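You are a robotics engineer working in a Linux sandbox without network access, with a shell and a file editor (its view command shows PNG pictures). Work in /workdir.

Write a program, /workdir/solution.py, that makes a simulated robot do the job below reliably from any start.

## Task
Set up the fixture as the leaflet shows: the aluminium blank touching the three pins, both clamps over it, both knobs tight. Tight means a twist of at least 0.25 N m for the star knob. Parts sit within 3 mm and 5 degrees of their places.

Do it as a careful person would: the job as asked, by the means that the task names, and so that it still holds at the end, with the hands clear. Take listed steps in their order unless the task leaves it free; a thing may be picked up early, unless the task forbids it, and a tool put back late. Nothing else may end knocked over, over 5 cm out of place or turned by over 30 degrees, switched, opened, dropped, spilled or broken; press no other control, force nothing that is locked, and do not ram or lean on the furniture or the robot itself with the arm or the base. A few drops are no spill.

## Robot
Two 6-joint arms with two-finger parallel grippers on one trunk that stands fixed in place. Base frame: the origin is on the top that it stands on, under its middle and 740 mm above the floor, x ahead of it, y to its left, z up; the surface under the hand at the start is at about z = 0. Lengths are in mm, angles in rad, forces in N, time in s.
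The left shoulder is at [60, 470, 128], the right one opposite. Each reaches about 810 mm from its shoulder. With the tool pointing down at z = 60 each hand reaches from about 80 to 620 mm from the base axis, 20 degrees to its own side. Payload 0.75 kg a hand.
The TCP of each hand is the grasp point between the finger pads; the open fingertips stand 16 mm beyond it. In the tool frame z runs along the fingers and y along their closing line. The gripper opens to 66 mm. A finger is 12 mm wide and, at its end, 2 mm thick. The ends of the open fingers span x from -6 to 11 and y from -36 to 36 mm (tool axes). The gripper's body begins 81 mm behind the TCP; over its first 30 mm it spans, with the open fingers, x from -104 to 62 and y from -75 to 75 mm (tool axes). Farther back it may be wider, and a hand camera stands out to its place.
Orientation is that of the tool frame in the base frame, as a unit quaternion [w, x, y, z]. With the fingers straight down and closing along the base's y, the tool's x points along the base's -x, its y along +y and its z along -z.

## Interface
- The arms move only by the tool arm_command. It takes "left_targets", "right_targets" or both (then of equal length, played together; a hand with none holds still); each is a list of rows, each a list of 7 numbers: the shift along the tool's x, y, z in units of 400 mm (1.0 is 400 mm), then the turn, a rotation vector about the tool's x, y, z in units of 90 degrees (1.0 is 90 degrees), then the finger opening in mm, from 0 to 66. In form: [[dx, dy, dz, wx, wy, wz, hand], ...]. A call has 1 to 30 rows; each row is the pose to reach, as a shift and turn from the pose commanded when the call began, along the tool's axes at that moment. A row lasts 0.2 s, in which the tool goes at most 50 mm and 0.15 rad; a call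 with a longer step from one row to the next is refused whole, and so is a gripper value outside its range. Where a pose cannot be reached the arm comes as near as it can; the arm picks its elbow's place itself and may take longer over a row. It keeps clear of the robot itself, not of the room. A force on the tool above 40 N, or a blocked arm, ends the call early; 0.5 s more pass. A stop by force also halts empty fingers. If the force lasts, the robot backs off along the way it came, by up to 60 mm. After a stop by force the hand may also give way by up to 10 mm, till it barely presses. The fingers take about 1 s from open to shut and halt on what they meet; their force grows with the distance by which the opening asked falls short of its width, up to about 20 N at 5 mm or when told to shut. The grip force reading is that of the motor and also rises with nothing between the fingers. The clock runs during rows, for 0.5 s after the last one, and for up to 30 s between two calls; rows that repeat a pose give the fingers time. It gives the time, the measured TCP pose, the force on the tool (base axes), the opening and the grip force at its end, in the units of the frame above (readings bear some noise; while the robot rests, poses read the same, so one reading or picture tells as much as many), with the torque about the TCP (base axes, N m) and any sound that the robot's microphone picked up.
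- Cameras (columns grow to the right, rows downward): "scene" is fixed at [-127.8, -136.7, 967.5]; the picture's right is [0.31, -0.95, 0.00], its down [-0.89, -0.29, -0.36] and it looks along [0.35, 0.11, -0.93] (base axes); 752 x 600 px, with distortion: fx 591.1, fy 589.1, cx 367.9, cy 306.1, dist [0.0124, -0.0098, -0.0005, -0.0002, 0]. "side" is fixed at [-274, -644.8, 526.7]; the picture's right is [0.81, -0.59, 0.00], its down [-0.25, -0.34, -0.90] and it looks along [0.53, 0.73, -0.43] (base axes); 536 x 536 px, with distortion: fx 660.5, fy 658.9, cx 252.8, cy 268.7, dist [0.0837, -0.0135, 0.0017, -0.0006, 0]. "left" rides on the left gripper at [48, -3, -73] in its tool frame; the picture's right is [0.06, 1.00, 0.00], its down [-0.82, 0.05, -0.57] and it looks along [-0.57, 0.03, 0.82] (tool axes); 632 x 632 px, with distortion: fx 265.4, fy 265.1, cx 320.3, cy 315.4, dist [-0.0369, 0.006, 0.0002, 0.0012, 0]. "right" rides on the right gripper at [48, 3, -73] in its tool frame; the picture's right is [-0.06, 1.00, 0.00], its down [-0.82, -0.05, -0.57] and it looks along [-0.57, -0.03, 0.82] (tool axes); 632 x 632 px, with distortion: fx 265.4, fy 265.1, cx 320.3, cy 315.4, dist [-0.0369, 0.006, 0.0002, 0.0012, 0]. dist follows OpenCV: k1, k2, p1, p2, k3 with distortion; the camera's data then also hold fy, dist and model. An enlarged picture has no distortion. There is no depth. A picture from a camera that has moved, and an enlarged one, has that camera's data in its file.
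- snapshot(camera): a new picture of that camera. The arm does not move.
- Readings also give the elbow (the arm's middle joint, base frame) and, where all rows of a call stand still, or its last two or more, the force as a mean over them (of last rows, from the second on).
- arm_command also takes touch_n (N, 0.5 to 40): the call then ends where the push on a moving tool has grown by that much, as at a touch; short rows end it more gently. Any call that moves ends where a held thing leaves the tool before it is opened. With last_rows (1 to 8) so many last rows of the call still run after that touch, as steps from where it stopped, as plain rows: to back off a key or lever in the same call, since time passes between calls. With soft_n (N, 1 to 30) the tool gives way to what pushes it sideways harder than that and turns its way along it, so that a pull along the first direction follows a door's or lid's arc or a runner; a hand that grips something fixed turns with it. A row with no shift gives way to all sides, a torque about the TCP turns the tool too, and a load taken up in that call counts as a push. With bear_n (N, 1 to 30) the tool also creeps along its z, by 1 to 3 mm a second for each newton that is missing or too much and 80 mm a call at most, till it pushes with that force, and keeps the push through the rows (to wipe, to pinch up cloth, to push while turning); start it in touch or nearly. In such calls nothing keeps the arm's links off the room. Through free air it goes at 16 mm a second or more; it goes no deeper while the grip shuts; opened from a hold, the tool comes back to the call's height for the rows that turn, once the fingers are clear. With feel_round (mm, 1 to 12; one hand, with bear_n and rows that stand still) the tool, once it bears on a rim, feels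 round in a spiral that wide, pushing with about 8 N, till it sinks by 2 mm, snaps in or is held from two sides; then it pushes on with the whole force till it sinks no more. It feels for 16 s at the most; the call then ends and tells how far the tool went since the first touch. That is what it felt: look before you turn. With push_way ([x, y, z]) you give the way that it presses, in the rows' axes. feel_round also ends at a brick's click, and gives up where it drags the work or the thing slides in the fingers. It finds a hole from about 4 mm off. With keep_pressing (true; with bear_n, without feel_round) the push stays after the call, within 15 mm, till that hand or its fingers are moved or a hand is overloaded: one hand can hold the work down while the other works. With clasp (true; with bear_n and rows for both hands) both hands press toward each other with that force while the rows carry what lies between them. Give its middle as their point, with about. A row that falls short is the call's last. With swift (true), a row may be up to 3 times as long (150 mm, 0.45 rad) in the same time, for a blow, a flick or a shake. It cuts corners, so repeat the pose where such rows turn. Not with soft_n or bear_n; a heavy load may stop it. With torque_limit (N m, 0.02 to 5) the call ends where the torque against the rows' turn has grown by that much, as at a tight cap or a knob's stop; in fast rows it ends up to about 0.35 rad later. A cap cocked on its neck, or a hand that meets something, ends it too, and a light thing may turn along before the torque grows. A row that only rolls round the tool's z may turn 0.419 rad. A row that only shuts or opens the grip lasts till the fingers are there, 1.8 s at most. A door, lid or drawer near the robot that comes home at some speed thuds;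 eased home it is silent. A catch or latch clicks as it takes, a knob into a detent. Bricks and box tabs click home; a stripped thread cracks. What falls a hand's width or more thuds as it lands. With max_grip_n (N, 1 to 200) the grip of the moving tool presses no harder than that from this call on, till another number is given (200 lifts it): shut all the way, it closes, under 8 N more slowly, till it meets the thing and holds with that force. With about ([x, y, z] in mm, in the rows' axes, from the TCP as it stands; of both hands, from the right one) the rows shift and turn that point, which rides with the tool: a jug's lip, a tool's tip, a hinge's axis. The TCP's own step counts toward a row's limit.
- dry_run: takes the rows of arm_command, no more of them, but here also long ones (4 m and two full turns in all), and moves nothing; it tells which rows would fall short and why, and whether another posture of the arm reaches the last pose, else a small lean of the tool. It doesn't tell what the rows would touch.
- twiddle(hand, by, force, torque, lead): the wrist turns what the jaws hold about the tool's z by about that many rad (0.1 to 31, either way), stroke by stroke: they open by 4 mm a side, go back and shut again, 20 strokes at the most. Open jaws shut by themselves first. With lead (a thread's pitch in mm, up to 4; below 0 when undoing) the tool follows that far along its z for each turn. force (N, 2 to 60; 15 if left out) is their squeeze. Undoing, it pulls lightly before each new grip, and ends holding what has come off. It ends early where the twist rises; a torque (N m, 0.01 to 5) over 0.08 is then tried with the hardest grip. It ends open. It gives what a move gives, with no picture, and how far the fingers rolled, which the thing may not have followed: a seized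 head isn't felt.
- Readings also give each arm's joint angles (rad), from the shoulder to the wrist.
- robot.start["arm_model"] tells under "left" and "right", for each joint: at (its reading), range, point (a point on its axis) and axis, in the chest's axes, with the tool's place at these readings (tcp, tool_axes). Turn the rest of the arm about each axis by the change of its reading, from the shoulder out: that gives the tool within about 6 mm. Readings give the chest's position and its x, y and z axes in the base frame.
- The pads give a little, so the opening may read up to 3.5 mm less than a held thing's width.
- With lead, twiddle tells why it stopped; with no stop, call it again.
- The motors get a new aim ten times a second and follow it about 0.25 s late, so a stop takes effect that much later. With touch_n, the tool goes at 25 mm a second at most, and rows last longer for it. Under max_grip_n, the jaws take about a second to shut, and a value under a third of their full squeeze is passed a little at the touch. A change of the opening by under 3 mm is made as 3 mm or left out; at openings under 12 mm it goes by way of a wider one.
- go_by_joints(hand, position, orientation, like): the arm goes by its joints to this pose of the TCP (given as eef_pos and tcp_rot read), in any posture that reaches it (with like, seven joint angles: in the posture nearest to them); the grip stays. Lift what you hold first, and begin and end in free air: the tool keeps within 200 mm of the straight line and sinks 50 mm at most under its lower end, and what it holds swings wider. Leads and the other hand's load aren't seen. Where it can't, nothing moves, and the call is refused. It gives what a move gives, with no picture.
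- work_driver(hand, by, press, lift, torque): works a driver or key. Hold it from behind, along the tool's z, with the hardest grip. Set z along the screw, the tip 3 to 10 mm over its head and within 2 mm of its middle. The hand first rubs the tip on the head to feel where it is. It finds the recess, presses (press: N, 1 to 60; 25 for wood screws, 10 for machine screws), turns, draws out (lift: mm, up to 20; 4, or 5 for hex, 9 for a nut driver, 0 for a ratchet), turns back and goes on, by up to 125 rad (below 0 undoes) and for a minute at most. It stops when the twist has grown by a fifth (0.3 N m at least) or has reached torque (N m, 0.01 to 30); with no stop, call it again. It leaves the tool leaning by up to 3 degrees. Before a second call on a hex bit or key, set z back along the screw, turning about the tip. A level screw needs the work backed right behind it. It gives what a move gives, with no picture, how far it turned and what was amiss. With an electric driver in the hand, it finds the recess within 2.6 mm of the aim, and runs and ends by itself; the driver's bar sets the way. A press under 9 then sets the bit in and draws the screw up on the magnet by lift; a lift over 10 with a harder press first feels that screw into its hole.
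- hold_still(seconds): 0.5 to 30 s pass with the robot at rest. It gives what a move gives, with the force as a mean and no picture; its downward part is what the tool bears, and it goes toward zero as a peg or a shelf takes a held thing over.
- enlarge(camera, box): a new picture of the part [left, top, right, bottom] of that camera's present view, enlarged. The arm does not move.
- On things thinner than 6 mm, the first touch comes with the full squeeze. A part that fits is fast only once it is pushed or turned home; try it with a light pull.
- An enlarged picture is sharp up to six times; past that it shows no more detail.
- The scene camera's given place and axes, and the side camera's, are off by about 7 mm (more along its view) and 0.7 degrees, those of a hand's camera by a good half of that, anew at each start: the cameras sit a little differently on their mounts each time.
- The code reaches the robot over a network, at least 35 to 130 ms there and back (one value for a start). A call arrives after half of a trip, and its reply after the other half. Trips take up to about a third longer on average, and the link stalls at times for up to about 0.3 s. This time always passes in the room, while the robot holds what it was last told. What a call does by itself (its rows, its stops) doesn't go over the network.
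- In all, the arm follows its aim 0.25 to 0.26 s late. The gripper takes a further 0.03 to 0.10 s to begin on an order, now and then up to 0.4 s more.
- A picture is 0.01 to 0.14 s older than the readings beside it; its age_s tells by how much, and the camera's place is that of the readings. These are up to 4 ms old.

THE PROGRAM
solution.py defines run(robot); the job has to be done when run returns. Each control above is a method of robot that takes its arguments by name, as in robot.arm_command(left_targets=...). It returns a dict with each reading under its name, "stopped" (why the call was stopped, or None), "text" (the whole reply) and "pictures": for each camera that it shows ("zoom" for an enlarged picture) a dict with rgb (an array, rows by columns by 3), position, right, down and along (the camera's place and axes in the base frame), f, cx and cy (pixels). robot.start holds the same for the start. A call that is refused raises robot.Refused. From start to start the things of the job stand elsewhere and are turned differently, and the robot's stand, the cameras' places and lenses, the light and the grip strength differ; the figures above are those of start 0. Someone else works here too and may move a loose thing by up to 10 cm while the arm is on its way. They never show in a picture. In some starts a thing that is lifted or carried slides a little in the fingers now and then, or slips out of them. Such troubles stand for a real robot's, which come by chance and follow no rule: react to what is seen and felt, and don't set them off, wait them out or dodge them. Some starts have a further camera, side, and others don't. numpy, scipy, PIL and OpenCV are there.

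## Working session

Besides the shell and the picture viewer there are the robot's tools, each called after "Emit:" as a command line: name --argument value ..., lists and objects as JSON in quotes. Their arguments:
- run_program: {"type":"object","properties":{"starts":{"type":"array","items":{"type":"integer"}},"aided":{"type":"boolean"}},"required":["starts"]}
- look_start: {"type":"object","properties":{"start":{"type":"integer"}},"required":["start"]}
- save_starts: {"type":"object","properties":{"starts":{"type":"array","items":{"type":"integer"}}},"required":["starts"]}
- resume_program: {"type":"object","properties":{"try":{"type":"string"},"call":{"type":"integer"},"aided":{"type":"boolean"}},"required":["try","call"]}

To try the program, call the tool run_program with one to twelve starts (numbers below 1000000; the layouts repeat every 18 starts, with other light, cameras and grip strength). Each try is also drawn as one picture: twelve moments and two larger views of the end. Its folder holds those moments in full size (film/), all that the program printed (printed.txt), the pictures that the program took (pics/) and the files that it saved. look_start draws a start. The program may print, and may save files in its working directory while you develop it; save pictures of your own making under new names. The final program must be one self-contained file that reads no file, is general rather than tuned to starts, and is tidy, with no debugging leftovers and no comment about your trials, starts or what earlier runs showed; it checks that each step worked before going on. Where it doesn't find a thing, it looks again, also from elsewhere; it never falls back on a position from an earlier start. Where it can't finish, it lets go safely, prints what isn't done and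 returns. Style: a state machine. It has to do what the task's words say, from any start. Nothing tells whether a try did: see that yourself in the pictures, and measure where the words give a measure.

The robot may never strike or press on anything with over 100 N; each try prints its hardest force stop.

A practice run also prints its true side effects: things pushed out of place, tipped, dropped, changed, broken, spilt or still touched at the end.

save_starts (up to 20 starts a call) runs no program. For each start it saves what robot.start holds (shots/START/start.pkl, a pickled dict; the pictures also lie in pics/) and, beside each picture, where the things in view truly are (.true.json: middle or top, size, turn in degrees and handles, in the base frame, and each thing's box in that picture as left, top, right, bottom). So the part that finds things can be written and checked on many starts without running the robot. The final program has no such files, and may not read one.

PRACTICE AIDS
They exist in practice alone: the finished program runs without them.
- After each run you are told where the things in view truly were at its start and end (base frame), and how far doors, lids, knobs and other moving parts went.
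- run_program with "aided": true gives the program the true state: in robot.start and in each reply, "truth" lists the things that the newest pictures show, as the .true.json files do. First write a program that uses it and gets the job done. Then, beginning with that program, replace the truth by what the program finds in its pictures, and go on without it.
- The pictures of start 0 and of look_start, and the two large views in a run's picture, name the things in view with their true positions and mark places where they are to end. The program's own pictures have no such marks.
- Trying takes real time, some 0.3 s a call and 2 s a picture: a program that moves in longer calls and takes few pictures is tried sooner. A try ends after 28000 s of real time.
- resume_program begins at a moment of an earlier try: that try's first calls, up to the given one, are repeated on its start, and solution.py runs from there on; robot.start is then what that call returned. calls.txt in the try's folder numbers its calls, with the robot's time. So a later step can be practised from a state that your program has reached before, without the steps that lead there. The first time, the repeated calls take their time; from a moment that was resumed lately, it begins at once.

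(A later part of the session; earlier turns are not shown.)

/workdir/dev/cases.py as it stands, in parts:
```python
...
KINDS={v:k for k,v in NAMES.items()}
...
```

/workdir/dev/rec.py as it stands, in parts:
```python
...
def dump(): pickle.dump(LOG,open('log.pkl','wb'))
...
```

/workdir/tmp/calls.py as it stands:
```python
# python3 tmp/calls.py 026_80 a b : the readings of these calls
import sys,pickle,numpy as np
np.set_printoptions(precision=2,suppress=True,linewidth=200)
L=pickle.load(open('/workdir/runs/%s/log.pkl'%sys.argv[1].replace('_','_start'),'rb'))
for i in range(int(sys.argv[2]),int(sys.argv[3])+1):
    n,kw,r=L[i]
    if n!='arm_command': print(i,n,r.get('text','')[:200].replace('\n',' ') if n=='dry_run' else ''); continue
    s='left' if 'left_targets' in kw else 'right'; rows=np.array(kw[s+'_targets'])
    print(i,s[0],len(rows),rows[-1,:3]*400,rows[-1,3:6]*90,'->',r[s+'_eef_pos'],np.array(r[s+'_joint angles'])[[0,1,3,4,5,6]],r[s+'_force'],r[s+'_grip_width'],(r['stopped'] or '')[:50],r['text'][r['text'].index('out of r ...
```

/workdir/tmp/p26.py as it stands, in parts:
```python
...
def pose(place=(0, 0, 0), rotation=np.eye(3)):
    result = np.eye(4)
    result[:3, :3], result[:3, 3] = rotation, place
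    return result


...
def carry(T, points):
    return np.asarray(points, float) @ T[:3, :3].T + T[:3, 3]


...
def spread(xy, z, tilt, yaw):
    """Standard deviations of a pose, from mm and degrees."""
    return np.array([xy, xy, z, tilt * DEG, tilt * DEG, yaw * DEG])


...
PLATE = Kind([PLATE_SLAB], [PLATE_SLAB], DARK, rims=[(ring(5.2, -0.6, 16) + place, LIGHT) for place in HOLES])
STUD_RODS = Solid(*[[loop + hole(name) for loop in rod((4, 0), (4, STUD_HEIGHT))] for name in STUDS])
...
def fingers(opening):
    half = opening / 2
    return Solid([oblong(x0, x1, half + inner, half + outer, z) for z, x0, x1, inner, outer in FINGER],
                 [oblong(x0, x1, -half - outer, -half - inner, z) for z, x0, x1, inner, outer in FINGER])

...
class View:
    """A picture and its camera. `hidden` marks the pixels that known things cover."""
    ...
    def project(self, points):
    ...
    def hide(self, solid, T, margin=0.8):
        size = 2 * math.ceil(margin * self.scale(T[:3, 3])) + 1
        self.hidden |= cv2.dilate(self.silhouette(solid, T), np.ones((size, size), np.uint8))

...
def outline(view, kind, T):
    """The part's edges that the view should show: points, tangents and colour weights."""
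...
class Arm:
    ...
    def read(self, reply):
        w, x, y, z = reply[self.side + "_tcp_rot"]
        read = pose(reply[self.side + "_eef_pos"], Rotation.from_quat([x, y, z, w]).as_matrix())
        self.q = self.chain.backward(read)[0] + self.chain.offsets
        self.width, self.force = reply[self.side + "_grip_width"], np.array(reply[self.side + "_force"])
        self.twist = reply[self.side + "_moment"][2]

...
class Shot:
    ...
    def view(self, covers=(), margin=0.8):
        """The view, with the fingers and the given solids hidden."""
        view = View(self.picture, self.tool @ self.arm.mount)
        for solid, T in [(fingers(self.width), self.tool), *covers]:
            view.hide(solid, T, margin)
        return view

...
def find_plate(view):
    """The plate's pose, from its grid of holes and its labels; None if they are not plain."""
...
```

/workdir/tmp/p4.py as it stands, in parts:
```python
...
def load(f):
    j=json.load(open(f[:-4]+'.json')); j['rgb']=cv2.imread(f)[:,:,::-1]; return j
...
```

```bash
cd /workdir && cat > tmp/alt2.py <<'E'
exec(open('/workdir/dev/cases.py').read())
fit=_fit
def viewof(r,guess):
    v=View({**r['picture'],'rgb':cv2.imdecode(r['picture']['rgb'],1)},r['camera'])
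    for s,T in [(fingers(r['width']),r['tool'])]+[(KINDS[k].body,T) for k,T in r['covers']]+([] if guess is None else [(STUD_RODS,guess)]+[(KINDS[k].body,guess@T) for k,T in r['done']]): v.hide(s,T)
    return v
def fitted(r,guess): return fit(viewof(r,guess),PLATE,guess,spread(5,5,2,2),(5,3,1.5,0.8,0.5))
if __name__=='__main__':
  for run in sys.argv[1:]:
    out=[]
    for r in pickle.load(open('tmp/plates/%s.pkl'%run,'rb')):
        S=[fitted(r,r['plate'])] if r['cal'] else []
        if not S or S[0].score<0.7:
            g=find_plate(viewof(r,None)); S+=[] if g is None else [fitted(r,g)]
        if not S: continue
        s=max(S,key=lambda s:s.score)
        A=[fitted(r,s.pose@pose(d*30)) for d in (X,-X,Y,-Y)]
        out.append((run,r['call'],r['cal'],[k for k,_ in r['covers']],s.score,s.count,[a.score for a in A],[a.count for a in A]))
    pickle.dump(out,open('tmp/plates/%s.alt'%run,'wb'))
E
ls runs | grep -E '^02[56]' | xargs -P 2 -n 10 python3 tmp/alt2.py; python3 - <<'E'
import pickle,glob,numpy as np
O=sum([pickle.load(open(f,'rb')) for f in sorted(glob.glob('/workdir/tmp/plates/*.alt'))],[])
print(len(O)); s=np.array([o[4] for o in O]); a=np.array([max(o[6]) for o in O])
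print('score pct',np.percentile(s,[1,3,5,10,25,50]).round(2),'alt pct',np.percentile(a,[50,75,90,97,99]).round(2))
print('survey',np.sort([o[4] for o in O if not o[2]])[:14].round(2))
for o in O:
    if max(o[6])>o[4]-0.12 or o[4]<0.68: print(o[0],o[1],o[2],o[3],'%.2f'%o[4],o[5],np.round(o[6],2),o[7])
E
```

```text
1207
score pct [0.57 0.62 0.68 0.73 0.81 0.85] alt pct [0.55 0.65 0.72 0.8  0.85]
survey [0.44 0.56 0.63 0.69 0.72 0.75 0.78 0.79 0.8  0.81 0.81 0.82 0.82 0.82]
025_start72 12 False [] 0.81 397 [0.67 0.7  0.47 0.45] [470, 345, 387, 408]
025_start72 16 False [] 0.91 350 [0.8  0.79 0.66 0.6 ] [296, 359, 294, 408]
025_start72 68 True ['pin'] 0.81 582 [0.6  0.54 0.71 0.51] [534, 611, 561, 603]
025_start72 483 True ['knob'] 0.57 342 [0.34 0.31 0.38 0.28] [324, 282, 308, 326]
025_start72 492 True ['knob'] 0.60 359 [0.31 0.37 0.4  0.32] [394, 289, 301, 372]
025_start72 519 True ['knob'] 0.66 337 [0.51 0.56 0.17 0.32] [281, 299, 253, 355]
025_start72 523 True ['knob'] 0.62 325 [0.46 0.55 0.2  0.22] [348, 290, 309, 352]
025_start72 610 True ['knob'] 0.58 235 [0.35 0.42 0.16 0.34] [202, 249, 288, 198]
025_start72 618 True ['knob'] 0.62 301 [0.34 0.39 0.26 0.34] [344, 274, 320, 204]
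025_start73 216 True ['blank'] 0.80 245 [0.7  0.5  0.13 0.2 ] [272, 319, 223, 213]
025_start73 409 True ['knob'] 0.84 162 [0.73 0.52 0.15 0.12] [161, 276, 155, 200]
025_start78 203 True ['blank'] 0.88 210 [0.82 0.48 0.11 0.18] [211, 283, 218, 193]
025_start78 322 True ['clamp'] 0.73 340 [0.77 0.49 0.18 0.1 ] [194, 440, 288, 314]
025_start78 326 True ['clamp'] 0.80 312 [0.72 0.47 0.16 0.14] [246, 418, 289, 309]
025_start79 14 False [] 0.69 266 [0.59 0.52 0.44 0.54] [192, 343, 338, 190]
025_start81 195 True ['blank'] 0.92 212 [0.82 0.5  0.15 0.27] [212, 265, 198, 198]
025_start82 66 True ['pin'] 0.93 369 [0.84 0.76 0.46 0.53] [579, 379, 638, 325]
025_start82 70 True ['pin'] 0.91 504 [0.84 0.73 0.48 0.61] [503, 345, 561, 458]
025_start82 224 True ['blank'] 0.92 172 [0.88 0.85 0.28 0.23] [179, 181, 186, 222]
025_start82 228 True ['blank'] 0.84 227 [0.81 0.74 0.3  0.3 ] [189, 213, 168, 233]
025_start82 395 True ['knob'] 0.84 303 [0.76 0.48 0.22 0.19] [219, 341, 286, 308]
025_start82 397 True ['knob'] 0.84 295 [0.74 0.44 0.26 0.21] [212, 339, 267, 291]
025_start84 273 True ['blank'] 0.91 213 [0.83 0.52 0.13 0.21] [214, 248, 175, 198]
025_start84 455 True ['knob'] 0.66 329 [0.3  0.4  0.37 0.23] [343, 254, 294, 365]
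025_start84 463 True ['knob'] 0.57 338 [0.33 0.34 0.36 0.22] [360, 280, 240, 353]
025_start84 469 True ['knob'] 0.59 329 [0.32 0.32 0.3  0.22] [361, 279, 238, 352]
025_start84 477 True ['knob'] 0.58 340 [0.3  0.34 0.33 0.22] [364, 277, 242, 356]
025_start84 483 True ['knob'] 0.63 334 [0.36 0.44 0.35 0.22] [352, 280, 244, 375]
025_start84 488 True ['knob'] 0.53 331 [0.25 0.33 0.34 0.22] [347, 278, 243, 379]
025_start84 493 True ['knob'] 0.58 342 [0.35 0.31 0.35 0.23] [355, 279, 239, 354]
025_start84 500 True ['knob'] 0.59 331 [0.31 0.32 0.32 0.22] [356, 279, 233, 356]
025_start84 545 True ['knob'] 0.83 406 [0.73 0.49 0.15 0.11] [201, 392, 364, 364]
025_start86 292 True ['blank'] 0.64 207 [0.62 0.43 0.11 0.2 ] [207, 255, 148, 174]
025_start86 295 True ['blank'] 0.89 230 [0.78 0.44 0.14 0.19] [272, 343, 232, 218]
025_start86 589 True ['knob'] 0.57 363 [0.3  0.32 0.37 0.21] [349, 301, 303, 390]
025_start86 595 True ['knob'] 0.57 357 [0.33 0.34 0.33 0.23] [354, 299, 309, 365]
025_start86 600 True ['knob'] 0.54 349 [0.34 0.35 0.34 0.23] [354, 301, 301, 364]
025_start86 608 True ['knob'] 0.56 354 [0.33 0.35 0.33 0.22] [352, 297, 302, 384]
025_start86 615 True ['knob'] 0.55 355 [0.34 0.36 0.36 0.23] [346, 304, 290, 366]
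025_start86 621 True ['knob'] 0.58 370 [0.34 0.36 0.34 0.21] [335, 303, 308, 385]
025_start86 628 True ['knob'] 0.56 366 [0.32 0.34 0.32 0.22] [337, 300, 303, 386]
025_start86 635 True ['knob'] 0.64 348 [0.2  0.24 0.37 0.35] [364, 237, 306, 335]
025_start86 693 True ['knob'] 0.65 271 [0.37 0.37 0.28 0.38] [253, 239, 248, 240]
025_start88 9 False [] 0.72 294 [0.69 0.57 0.47 0.5 ] [213, 359, 325, 240]
025_start88 65 True ['pin'] 0.80 760 [0.72 0.55 0.46 0.55] [631, 771, 753, 658]
025_start88 67 True ['pin'] 0.79 713 [0.69 0.49 0.44 0.56] [596, 711, 732, 629]
025_start88 332 True ['clamp'] 0.61 270 [0.54 0.4  0.21 0.19] [243, 183, 259, 294]
025_start88 335 True ['clamp'] 0.59 278 [0.55 0.45 0.2  0.15] [233, 166, 256, 310]
025_start88 355 True ['clamp'] 0.53 278 [0.4  0.46 0.2  0.17] [330, 195, 273, 328]
025_start88 423 True ['knob'] 0.73 278 [0.65 0.38 0.25 0.16] [202, 369, 253, 282]
025_start88 444 True ['knob'] 0.72 268 [0.61 0.4  0.24 0.16] [241, 332, 242, 271]
025_start88 461 True ['knob'] 0.75 266 [0.68 0.44 0.27 0.17] [210, 321, 250, 265]
025_start88 504 True ['knob'] 0.73 437 [0.69 0.51 0.13 0.1 ] [233, 425, 412, 303]
025_start88 507 True ['knob'] 0.84 412 [0.76 0.51 0.11 0.09] [212, 427, 356, 391]
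025_start88 536 True ['knob'] 0.64 290 [0.44 0.43 0.14 0.16] [357, 223, 279, 316]
025_start88 542 True ['knob'] 0.62 278 [0.4  0.44 0.16 0.18] [367, 201, 278, 308]
025_start88 552 True ['knob'] 0.64 286 [0.43 0.44 0.16 0.16] [352, 221, 286, 317]
025_start88 560 True ['knob'] 0.62 292 [0.44 0.43 0.15 0.17] [362, 237, 287, 320]
025_start88 568 True ['knob'] 0.62 284 [0.42 0.43 0.16 0.16] [370, 217, 283, 316]
025_start88 574 True ['knob'] 0.60 291 [0.42 0.4  0.16 0.16] [358, 244, 244, 316]
025_start88 582 True ['knob'] 0.63 289 [0.41 0.41 0.15 0.16] [355, 225, 282, 318]
025_start89 14 False [] 0.85 287 [0.61 0.73 0.41 0.41] [314, 242, 397, 197]
026_start74 66 True ['pin'] 0.91 452 [0.84 0.7  0.48 0.62] [437, 316, 502, 411]
026_start74 68 True ['pin'] 0.91 425 [0.82 0.69 0.48 0.64] [408, 487, 470, 352]
026_start74 80 True ['pin'] 0.91 375 [0.83 0.66 0.5  0.59] [347, 450, 400, 343]
026_start74 274 True ['blank'] 0.84 204 [0.83 0.78 0.18 0.19] [219, 197, 140, 169]
026_start74 277 True ['blank'] 0.76 240 [0.77 0.74 0.26 0.3 ] [212, 215, 209, 244]
026_start74 394 True ['clamp'] 0.92 328 [0.84 0.5  0.22 0.17] [195, 437, 296, 303]
026_start74 507 True ['knob'] 0.68 322 [0.5  0.47 0.16 0.25] [311, 317, 203, 419]
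026_start74 522 True ['knob'] 0.68 327 [0.4  0.42 0.17 0.25] [304, 327, 200, 418]
026_start74 527 True ['knob'] 0.68 324 [0.41 0.49 0.15 0.24] [300, 325, 209, 418]
026_start75 3 False [] 0.84 456 [0.75 0.66 0.59 0.54] [383, 508, 435, 465]
026_start75 12 False [] 0.90 498 [0.78 0.68 0.5  0.48] [435, 565, 515, 486]
026_start75 223 True ['blank'] 0.83 221 [0.77 0.53 0.12 0.2 ] [201, 271, 177, 194]
026_start76 5 False [] 0.56 409 [0.46 0.79 0.42 0.49] [473, 342, 473, 306]
026_start76 64 True ['pin'] 0.90 571 [0.85 0.75 0.5  0.55] [557, 371, 604, 310]
026_start76 69 True ['pin'] 0.90 493 [0.85 0.71 0.5  0.62] [486, 336, 555, 447]
026_start76 80 True ['pin'] 0.91 423 [0.82 0.7  0.49 0.66] [420, 479, 492, 367]
026_start76 97 True ['pin'] 0.89 623 [0.8  0.68 0.51 0.52] [594, 404, 665, 355]
026_start76 252 True ['blank'] 0.88 219 [0.82 0.49 0.15 0.19] [210, 274, 226, 195]
026_start76 353 True ['clamp'] 0.88 363 [0.77 0.46 0.17 0.19] [213, 430, 322, 352]
026_start76 359 True ['clamp'] 0.87 379 [0.81 0.49 0.15 0.18] [207, 465, 328, 352]
026_start76 411 True ['knob'] 0.79 249 [0.76 0.45 0.14 0.14] [194, 347, 220, 255]
026_start76 415 True ['knob'] 0.85 265 [0.75 0.47 0.21 0.23] [168, 349, 243, 264]
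026_start76 528 True ['knob'] 0.68 332 [0.48 0.57 0.17 0.23] [301, 314, 231, 375]
026_start76 532 True ['knob'] 0.67 324 [0.52 0.55 0.14 0.23] [278, 300, 224, 374]
026_start76 548 True ['knob'] 0.72 300 [0.47 0.6  0.18 0.24] [361, 266, 269, 352]
026_start76 562 True ['knob'] 0.61 223 [0.28 0.49 0.19 0.21] [283, 162, 254, 192]
026_start76 572 True ['knob'] 0.62 226 [0.28 0.49 0.16 0.25] [285, 158, 254, 172]
026_start76 578 True ['knob'] 0.62 216 [0.3  0.49 0.17 0.26] [279, 162, 253, 176]
026_start76 585 True ['knob'] 0.63 220 [0.3  0.47 0.16 0.25] [282, 157, 256, 170]
026_start76 593 True ['knob'] 0.61 220 [0.27 0.47 0.22 0.24] [285, 158, 264, 173]
026_start76 599 True ['knob'] 0.60 221 [0.29 0.46 0.19 0.19] [280, 158, 260, 172]
026_start76 607 True ['knob'] 0.63 226 [0.26 0.51 0.19 0.25] [282, 156, 267, 169]
026_start77 198 True ['blank'] 0.91 212 [0.85 0.52 0.11 0.23] [203, 260, 167, 194]
026_start77 203 True ['blank'] 0.82 216 [0.78 0.5  0.1  0.22] [243, 278, 198, 179]
026_start77 297 True ['clamp'] 0.82 262 [0.71 0.51 0.19 0.14] [223, 332, 242, 244]
026_start77 529 True ['knob'] 0.65 306 [0.54 0.57 0.24 0.24] [296, 273, 218, 261]
026_start77 539 True ['knob'] 0.72 297 [0.5  0.62 0.24 0.26] [314, 248, 258, 272]
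026_start80 7 False [] 0.63 303 [0.48 0.97 0.4  0.41] [363, 225, 310, 288]
026_start80 161 True ['pin'] 0.48 469 [0.96 0.46 0.37 0.29] [472, 493, 394, 505]
026_start80 164 True ['pin'] 0.50 447 [0.96 0.57 0.41 0.26] [483, 396, 384, 476]
026_start80 180 True ['pin'] 0.56 421 [0.96 0.55 0.32 0.43] [460, 385, 428, 367]
026_start80 262 True ['blank'] 0.78 200 [0.82 0.91 0.1  0.18] [211, 255, 184, 192]
026_start80 271 True ['blank'] 0.79 206 [0.82 0.89 0.08 0.19] [192, 237, 177, 184]
026_start80 326 True ['blank'] 0.74 208 [0.69 0.92 0.07 0.17] [221, 289, 202, 194]
026_start80 333 True ['blank'] 0.85 181 [0.87 0.95 0.09 0.13] [167, 254, 172, 202]
026_start80 395 True ['blank'] 0.68 213 [0.72 0.91 0.06 0.17] [194, 278, 208, 200]
026_start80 399 True ['blank'] 0.63 249 [0.72 0.94 0.1  0.14] [179, 308, 228, 224]
026_start80 412 True ['blank'] 0.62 259 [0.78 0.96 0.19 0.16] [133, 252, 225, 253]
026_start83 195 True ['blank'] 0.81 226 [0.73 0.46 0.11 0.15] [220, 288, 230, 213]
026_start83 353 True ['knob'] 0.87 159 [0.81 0.57 0.18 0.18] [170, 279, 171, 211]
026_start83 356 True ['knob'] 0.83 171 [0.78 0.51 0.21 0.19] [147, 285, 158, 210]
026_start83 532 True ['knob'] 0.60 207 [0.26 0.38 0.24 0.41] [298, 157, 223, 214]
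026_start85 7 False [] 0.44 387 [0.36 0.37 0.82 0.36] [382, 373, 279, 499]
026_start85 14 False [] 0.93 295 [0.68 0.82 0.51 0.46] [320, 250, 400, 203]
026_start85 65 True ['pin'] 0.80 792 [0.69 0.51 0.46 0.48] [663, 768, 795, 698]
026_start87 197 True ['blank'] 0.84 219 [0.76 0.47 0.12 0.18] [211, 276, 224, 205]
026_start90 12 False [] 0.79 394 [0.65 0.72 0.46 0.41] [465, 342, 384, 405]
026_start90 68 True ['pin'] 0.80 570 [0.57 0.52 0.69 0.51] [536, 585, 553, 601]
026_start90 206 True ['blank'] 0.87 204 [0.83 0.49 0.1  0.2 ] [180, 265, 148, 186]
026_start90 208 True ['blank'] 0.88 205 [0.77 0.44 0.13 0.24] [203, 303, 195, 174]
026_start90 568 True ['knob'] 0.66 244 [0.45 0.52 0.15 0.34] [229, 252, 267, 219]
026_start97 12 False [] 0.90 339 [0.6  0.83 0.58 0.53] [429, 265, 336, 344]
026_start97 204 True ['blank'] 0.82 249 [0.72 0.47 0.11 0.2 ] [229, 319, 248, 244]
026_start97 208 True ['blank'] 0.80 255 [0.79 0.45 0.12 0.19] [244, 328, 249, 237]
```

```bash
cd /workdir && awk -F'[][]' '$2>=488' runs/026_start74/out.txt | grep -vE ' dry |settle|parts|route' | cut -c1-150 | head -n 120 | awk 'length<75{printf "%s ;; ",$0; next}{print}' | cut -c1-420; python3 - <<'E'
exec(open('/workdir/tmp/alt2.py').read().split("if __name__")[0])
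ims=[]
for run,c in (('025_start84',463),('025_start86',600),('025_start88',335)):
    r=[r for r in pickle.load(open('tmp/plates/%s.pkl'%run,'rb')) if r['call']==c][0]
    s=fitted(r,r['plate']); view=viewof(r,r['plate']); im=(255*(view.rgb[:,:,::-1]/255)**0.6).astype(np.uint8); im[view.hidden>0]//=2
    for p in view.project(carry(s.pose,outline(view,PLATE,s.pose)[0])):
        if np.abs(p).max()<2000: cv2.circle(im,tuple(np.int32(p)),0,(0,255,0),-1)
    ims.append(im[:400])
cv2.imwrite('tmp/a.png',np.hstack(ims))
E
```

```text
[493]  roll 5.24 -> 2.84 twist 0.13 w 31.7 [2.1 2.4 0.2] ;; [495]  roll -5.24 -> -2.39 twist -0.06 w 54.8 [ 8.6 10.7  1.2] ;; [496]  plate 0.76 313 [-0.2 -1.   0.1 -0.  -0.1 -0.6] ;; [504]  roll 5.24 -> 2.84 twist 0.14 w 32.3 [-1.6 -1.6  0.7] ;; [506]  roll -5.25 -> -2.40 twist -0.08 w 55.1 [ 3.7  5.3 -0.8] ;; [507]  plate 0.68 322 [-0.4 -0.9 -0.2  0.4 -0.1 -1. ] ;; [510]  roll 5.24 -> 2.84 twist 0.12 w 32.0 [-4.5 -4
[534]  plate 0.87 301 [ 1.  -0.3  0.6  0.   0.2  0.4] ;; [536]  roll 0.07 -> -0.32 twist 0.17 w 32.3 [6.5 6.5 1.1] ;; [537]  roll 0.07 -> -0.26 twist 0.32 w 32.0 [4.8 5.  0.7] ;; [538]  roll 0.07 -> -0.19 twist 0.62 w 32.3 [5.2 4.5 1.2] ;; [540] == VERIFY knob tight on D3 right t=837 ;; [541]  plate 0.88 344 [ 0.2  0.1  0.6  0.2 -0.4  0.5] ;; [541]  seated knob tight on D3 0.46 share 0.03 [ 0.4  0.1 -0.9  0.2 -0.1  4
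[541] == NEXT knob tight on D3 right t=837 ;; [541] == LOCATE knob tight on B6 right t=837 ;; [545] == GRASP knob tight on B6 right t=842 ;; [547]  put down (array([198. , -33.9,  16.9]), array([0., 1., 0.])) ;; [547]  plan right relay w 38 o 60 c 0 tilt 37 at [219.7 -40.1  19. ] q [ 1.4  0.9  1.  -0.4  1.8 -0.6] effort 2.3
[550] == GRASP knob tight on B6 right t=849 ;; [551]  plan left direct w 38 o 60 c 0 tilt 1 at [221.3 -52.8  24.4] q [1.3 0.8 1.1 0.  1.3 1. ] effort 0.3
[569]  press 11 [ 0.5 -0.4 -0.2] strain 0.5 F [ 0.   0.7 -0.2] ;; [572]  load 0.91 [ 0.  -0.   0.4  0.3 -1.1 -0.3] vs plan [-0.1 -0.  -0.8  0.3 -0.8 -0.3] w 36.0
[572] == SEAT knob tight on B6 left t=886 ;; [576]  load 0.84 [ 0.   0.1 -0.2 -0.3 -0.2  0. ] vs plan [-0.1  0.1 -1.   0.  -1.  -0.3] w 36.0
[576]  plate 0.86 258 [-0.3 -0.7 -0.   0.1 -0.1  0.3] ;; [581]  load 0.85 [-0.   0.  -0.  -0.1  0.   0.1] vs plan [-0.1  0.1 -1.  -0.1 -1.  -0.2] w 36.0
[581]  plate 0.81 362 [-0.  -0.3  0.2  0.2 -0.3  0.2] ;; [591]  press 3 [ 0.7 -0.1  0. ] strain 0.0 F [ 0.2 -1.   2.6] ;; [594]  press 3 [0.3 0.2 3. ] strain 6.1 F [-1.2  3.1 11.8] ;; [597] == VERIFY knob tight on B6 left t=923 ;; [598]  plate 0.86 290 [-0.2 -0.2  0.1  0.1 -0.1  0.2] ;; [598]  seated knob tight on B6 0.73 share 0.03 [ 0.2  0.2  6.9  0.  -0.1 -0.2] z 38.9 True
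[598] == TIGHTEN knob tight on B6 left t=923 ;; [600]  roll -0.53 -> -2.81 twist -0.06 w 55.1 [ 0.9 -2.3 -1.6] ;; [601]  plate 0.86 318 [-0.2 -0.4  0.1  0.1 -0.1  0.1] ;; [606]  roll 5.66 -> 2.84 twist 0.13 w 32.3 [ 0.8 -1.3  3. ] ;; [608]  roll -5.23 -> -2.39 twist -0.09 w 55.1 [ 3.  -3.7  0.6] ;; [609]  plate 0.81 346 [ 0.2 -0.1  0.   0.   0.1  0.2] ;; [614]  roll 5.24 -> 2.84 twist 0.12 w 32.3 [  6.9 -12.8   0.3] 
[658]  plate 0.93 307 [-0.1  0.5 -0.1 -0.  -0.1  0.1] ;; [663]  roll 0.07 -> -0.99 twist 0.37 w 32.3 [ 4.8 -9.7  0.5] ;; [664]  roll 0.07 -> -0.92 twist 0.68 w 32.3 [-3.6  0.7 -7.9] ;; [666] == VERIFY knob tight on B6 left t=1041 ;; [667]  plate 0.95 310 [ 0.1  0.3 -0.  -0.2 -0.3  0.1] ;; [667]  seated knob tight on B6 0.26 share 0.04 [-0.1 -0.4 -0.3 -0.1 -0.1  2.5] z 31.7 True
[667] == NEXT knob tight on B6 left t=1041 ;; [667] == CHECK  left t=1041 ;; [671]  plate 0.88 321 [ 0.3  0.4 -0.1 -0.1 -0.1 -0. ] ;; [671]  seated pin in A2 0.78 share 0.96 [ 0.2 -1.1 -1.4 -0.4 -0.4  0.2] z -14.4 True
[671]  plate 0.89 322 [ 0.2  0.3 -0.1 -0.1 -0.1 -0. ] ;; [671]  seated pin in A4 0.77 share 0.84 [-0.2 -0.3 -0.4 -0.2  0.  -0.3] z -13.4 True
[671]  plate 0.88 321 [ 0.2  0.2 -0.1 -0.1 -0.1 -0. ] ;; [671]  seated pin in B1 0.62 share 0.52 [ 0.2 -0.1 -0.3 -0.2  0.   0. ] z -13.3 True
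[671]  plate 0.88 321 [ 0.2  0.2 -0.1 -0.1 -0.1 -0. ] ;; [671]  seated blank against the pins 0.99 share 0.99 [-0.1 -0.4 -0.2 -0.   0.1  0.3] z 9.8 True
[671]  plate 0.89 322 [ 0.2  0.2 -0.1 -0.1 -0.1 -0. ] ;; [671]  seated clamp on D3 0.91 share 1.00 [ 0.2  0.2 -0.7 -0.3  0.2 -0.2] z -0.7 True
[671]  plate 0.89 322 [ 0.1  0.1 -0.1 -0.1 -0.1 -0. ] ;; [671]  seated clamp on B6 1.00 share 1.00 [-0.6 -0.3  0.2  0.  -0.   0.1] z 0.2 True
[671]  plate 0.89 322 [ 0.1  0.1 -0.1 -0.1 -0.1 -0. ] ;; [671]  seated knob tight on D3 0.60 share 0.04 [-0.1 -0.1 -0.5 -0.1 -0.   5.2] z 31.5 True
[671]  plate 0.89 322 [ 0.1  0.1 -0.1 -0.1 -0.1 -0. ] ;; [671]  seated knob tight on B6 0.09 share 0.00 [ 0.1  0.   1.4 -0.   0.   3.6] z 40.4 False
[674]  plate 0.83 348 [ 0.4 -0.  -0.2 -0.  -0.1  0.1] ;; [674]  seated knob tight on B6 0.58 share 0.00 [-0.   0.  -0.6 -0.   0.   6.1] z 31.4 True
[676] cpu 50 ;; 
```

View /workdir/tmp/a.png

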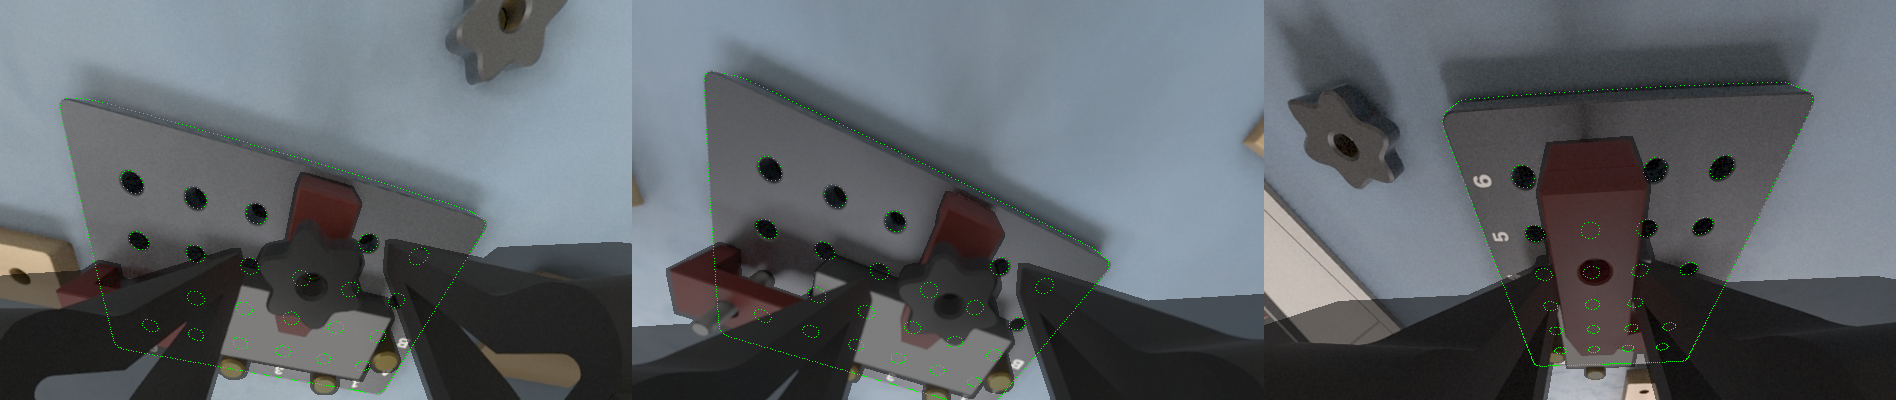

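```bash
cd /workdir && awk -F'[][]' '$2>=478 && $2<=541' runs/026_start74/out.txt | grep -vE ' dry |parts|route' | cut -c1-110 | paste - - | cut -c1-200; python3 tmp/calls.py 026_74 493 512 | cut -c1-170
```

```text
[478]  roll -5.24 -> -2.39 twist -0.08 w 55.1 [-3.9 -3.9 -0.1]	[479]  plate 0.81 315 [ 1.   0.1  0.4 -0.1 -0.1 -0. ]
[481]  settle 2 [-0.6 -0.4 -1. ]	[483]  roll 5.24 -> 2.84 twist 0.11 w 32.3 [-2.9 -5.4  0.6]
[485]  roll -5.24 -> -2.39 twist -0.08 w 55.4 [5.4 6.9 0.7]	[486]  plate 0.68 320 [-0.4 -0.2  0.1  0.4 -0.1 -0.5]
[491]  settle 5 [-0.6 -0.6  1.2]	[493]  roll 5.24 -> 2.84 twist 0.13 w 31.7 [2.1 2.4 0.2]
[495]  roll -5.24 -> -2.39 twist -0.06 w 54.8 [ 8.6 10.7  1.2]	[496]  plate 0.76 313 [-0.2 -1.   0.1 -0.  -0.1 -0.6]
[502]  settle 6 [1.  0.3 2.7]	[504]  roll 5.24 -> 2.84 twist 0.14 w 32.3 [-1.6 -1.6  0.7]
[506]  roll -5.25 -> -2.40 twist -0.08 w 55.1 [ 3.7  5.3 -0.8]	[507]  plate 0.68 322 [-0.4 -0.9 -0.2  0.4 -0.1 -1. ]
[508]  settle 1 [ 0.4  0.5 -0.1]	[510]  roll 5.24 -> 2.84 twist 0.12 w 32.0 [-4.5 -4.7 -3.1]
[512]  roll -5.23 -> -2.37 twist -0.09 w 55.1 [-3.  -3.3 -2.9]	[513]  plate 0.68 322 [-0.1  0.2 -0.1  0.3 -0.1  0.2]
[517]  settle 4 [-0.1 -0.9 -0.9]	[519]  roll 5.24 -> 2.84 twist 0.15 w 32.3 [2.4 1.4 0.1]
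[521]  roll -5.23 -> -2.38 twist -0.06 w 55.1 [-1.6 -2.1 -0.8]	[522]  plate 0.68 327 [ 0.  -0.   0.2  0.1 -0.   0.1]
[522]  settle 0 [-0.5 -0.1  0.3]	[524]  roll 5.23 -> 2.84 twist 0.13 w 32.3 [-6.6 -8.2  0.3]
[526]  roll -5.24 -> -2.39 twist -0.09 w 55.1 [6.2 7.7 1.8]	[527]  plate 0.68 324 [-0.1  0.2  0.   0.3 -0.   0. ]
[530]  settle 3 [1.1 0.  0.6]	[532] STOPPED stopped in row 7 (right hand): the torque grew by the amount asked; the commanded pose is now th
[534]  plate 0.87 301 [ 1.  -0.3  0.6  0.   0.2  0.4]	[534]  settle 0 [-0.3  0.1 -0.1]
[536]  roll 0.07 -> -0.32 twist 0.17 w 32.3 [6.5 6.5 1.1]	[537]  roll 0.07 -> -0.26 twist 0.32 w 32.0 [4.8 5.  0.7]
[538]  roll 0.07 -> -0.19 twist 0.62 w 32.3 [5.2 4.5 1.2]	[540] == VERIFY knob tight on D3 right t=837
[541]  plate 0.88 344 [ 0.2  0.1  0.6  0.2 -0.4  0.5]	[541]  seated knob tight on D3 0.46 share 0.03 [ 0.4  0.1 -0.9  0.2 -0.1  4.9] z 31.1 True
[541] == NEXT knob tight on D3 right t=837	[541] == LOCATE knob tight on B6 right t=837
493 r 15 [ 0.1  0.1 -0. ] [  0.23  -0.01 300.46] -> [416.0, -54.0, 78.6] [ 0.87  0.78  0.85 -0.01  1.53  2.84] [2.1, 2.4, 0.2] 31.7  
494 r 3 [0. 0. 0.] [0. 0. 0.] -> [417.0, -53.3, 78.9] [ 0.86  0.78  0.85 -0.01  1.53  2.84] [4.3, 5.1, -1.7] 54.8  
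495 r 15 [ 0.03 -0.13 -0.  ] [  -0.23    0.01 -300.73] -> [418.4, -52.6, 81.5] [ 0.86  0.78  0.85 -0.01  1.53 -2.4 ] [8.6, 10.7, 1.2] 54.8  
496 snapshot 
497 r 3 [-2.93 -5.76 11.48] [-0.77 -0.84 -0.47] -> [418.2, -52.7, 79.8] [ 0.86  0.79  0.83 -0.01  1.54 -2.4 ] [-6.3, -7.5, -0.5] 54.8  
498 r 3 [-2.42 -0.71  6.42] [-0.34 -0.37 -0.23] -> [415.2, -50.5, 72.0] [ 0.87  0.8   0.84 -0.01  1.53 -2.4 ] [-2.2, -3.0, 0.3] 54.8  
499 r 3 [ 5.42  2.26 -7.65] [0.34 0.36 0.56] -> [416.8, -49.1, 80.0] [ 0.87  0.81  0.81 -0.01  1.55 -2.4 ] [-10.0, -10.9, -1.9] 54.8  
500 r 3 [-0.89  2.61 -2.94] [0.33 0.36 0.13] -> [414.9, -50.2, 71.3] [ 0.87  0.8   0.85 -0.01  1.52 -2.4 ] [9.7, 12.8, 0.7] 54.8  
501 r 3 [2.7  0.31 1.31] [-0.34 -0.36  0.22] -> [417.7, -50.4, 80.8] [ 0.87  0.8   0.81 -0.    1.55 -2.4 ] [-9.2, -10.3, -2.5] 54.8  
502 r 3 [-2.7   0.02 -2.17] [ 0.34  0.36 -0.19] -> [418.0, -50.8, 79.1] [ 0.87  0.8   0.82 -0.01  1.55 -2.4 ] [6.5, 9.1, 1.7] 54.8  
503 r 3 [0. 0. 0.] [0. 0. 0.] -> [417.3, -51.1, 74.9] [ 0.87  0.8   0.83 -0.    1.53 -2.4 ] [4.4, 6.2, -0.4] 32.3  
504 r 15 [ 0.1  0.1 -0. ] [  0.23  -0.01 300.53] -> [417.3, -50.9, 73.8] [ 0.87  0.8   0.84 -0.01  1.53  2.83] [-1.6, -1.6, 0.7] 32.3  
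505 r 3 [0. 0. 0.] [0. 0. 0.] -> [416.3, -51.3, 74.3] [ 0.87  0.8   0.84 -0.    1.54  2.84] [0.9, 0.4, -1.6] 55.1  
506 r 15 [ 0.03 -0.13 -0.  ] [  -0.23    0.01 -300.89] -> [416.7, -52.1, 72.2] [ 0.87  0.8   0.84 -0.01  1.53 -2.4 ] [3.7, 5.3, -0.8] 55.1  
507 snapshot 
508 r 3 [-0.04  0.05 -2.79] [0.43 0.46 0.79] -> [417.0, -51.6, 74.9] [ 0.87  0.79  0.86 -0.01  1.51 -2.4 ] [9.4, 12.2, 0.2] 55.1  
509 r 3 [0. 0. 0.] [0. 0. 0.] -> [416.3, -51.1, 74.9] [ 0.87  0.79  0.87  0.    1.51 -2.4 ] [10.4, 12.7, 0.7] 32.0  
510 r 15 [ 0.1  0.1 -0. ] [  0.23  -0.01 300.34] -> [416.8, -51.8, 74.5] [ 0.87  0.79  0.86 -0.01  1.51  2.84] [-4.5, -4.7, -3.1] 32.0  
511 r 3 [0. 0. 0.] [0. 0. 0.] -> [417.4, -51.4, 74.3] [ 0.87  0.79  0.86 -0.01  1.51  2.85] [2.6, 4.9, 1.0] 55.1  
512 r 15 [ 0.03 -0.14 -0.  ] [  -0.23    0.01 -299.78] -> [416.5, -51.8, 78.1] [ 0.87  0.79  0.85 -0.01  1.53 -2.37] [-3.0, -3.3, -2.9] 55.1  
```

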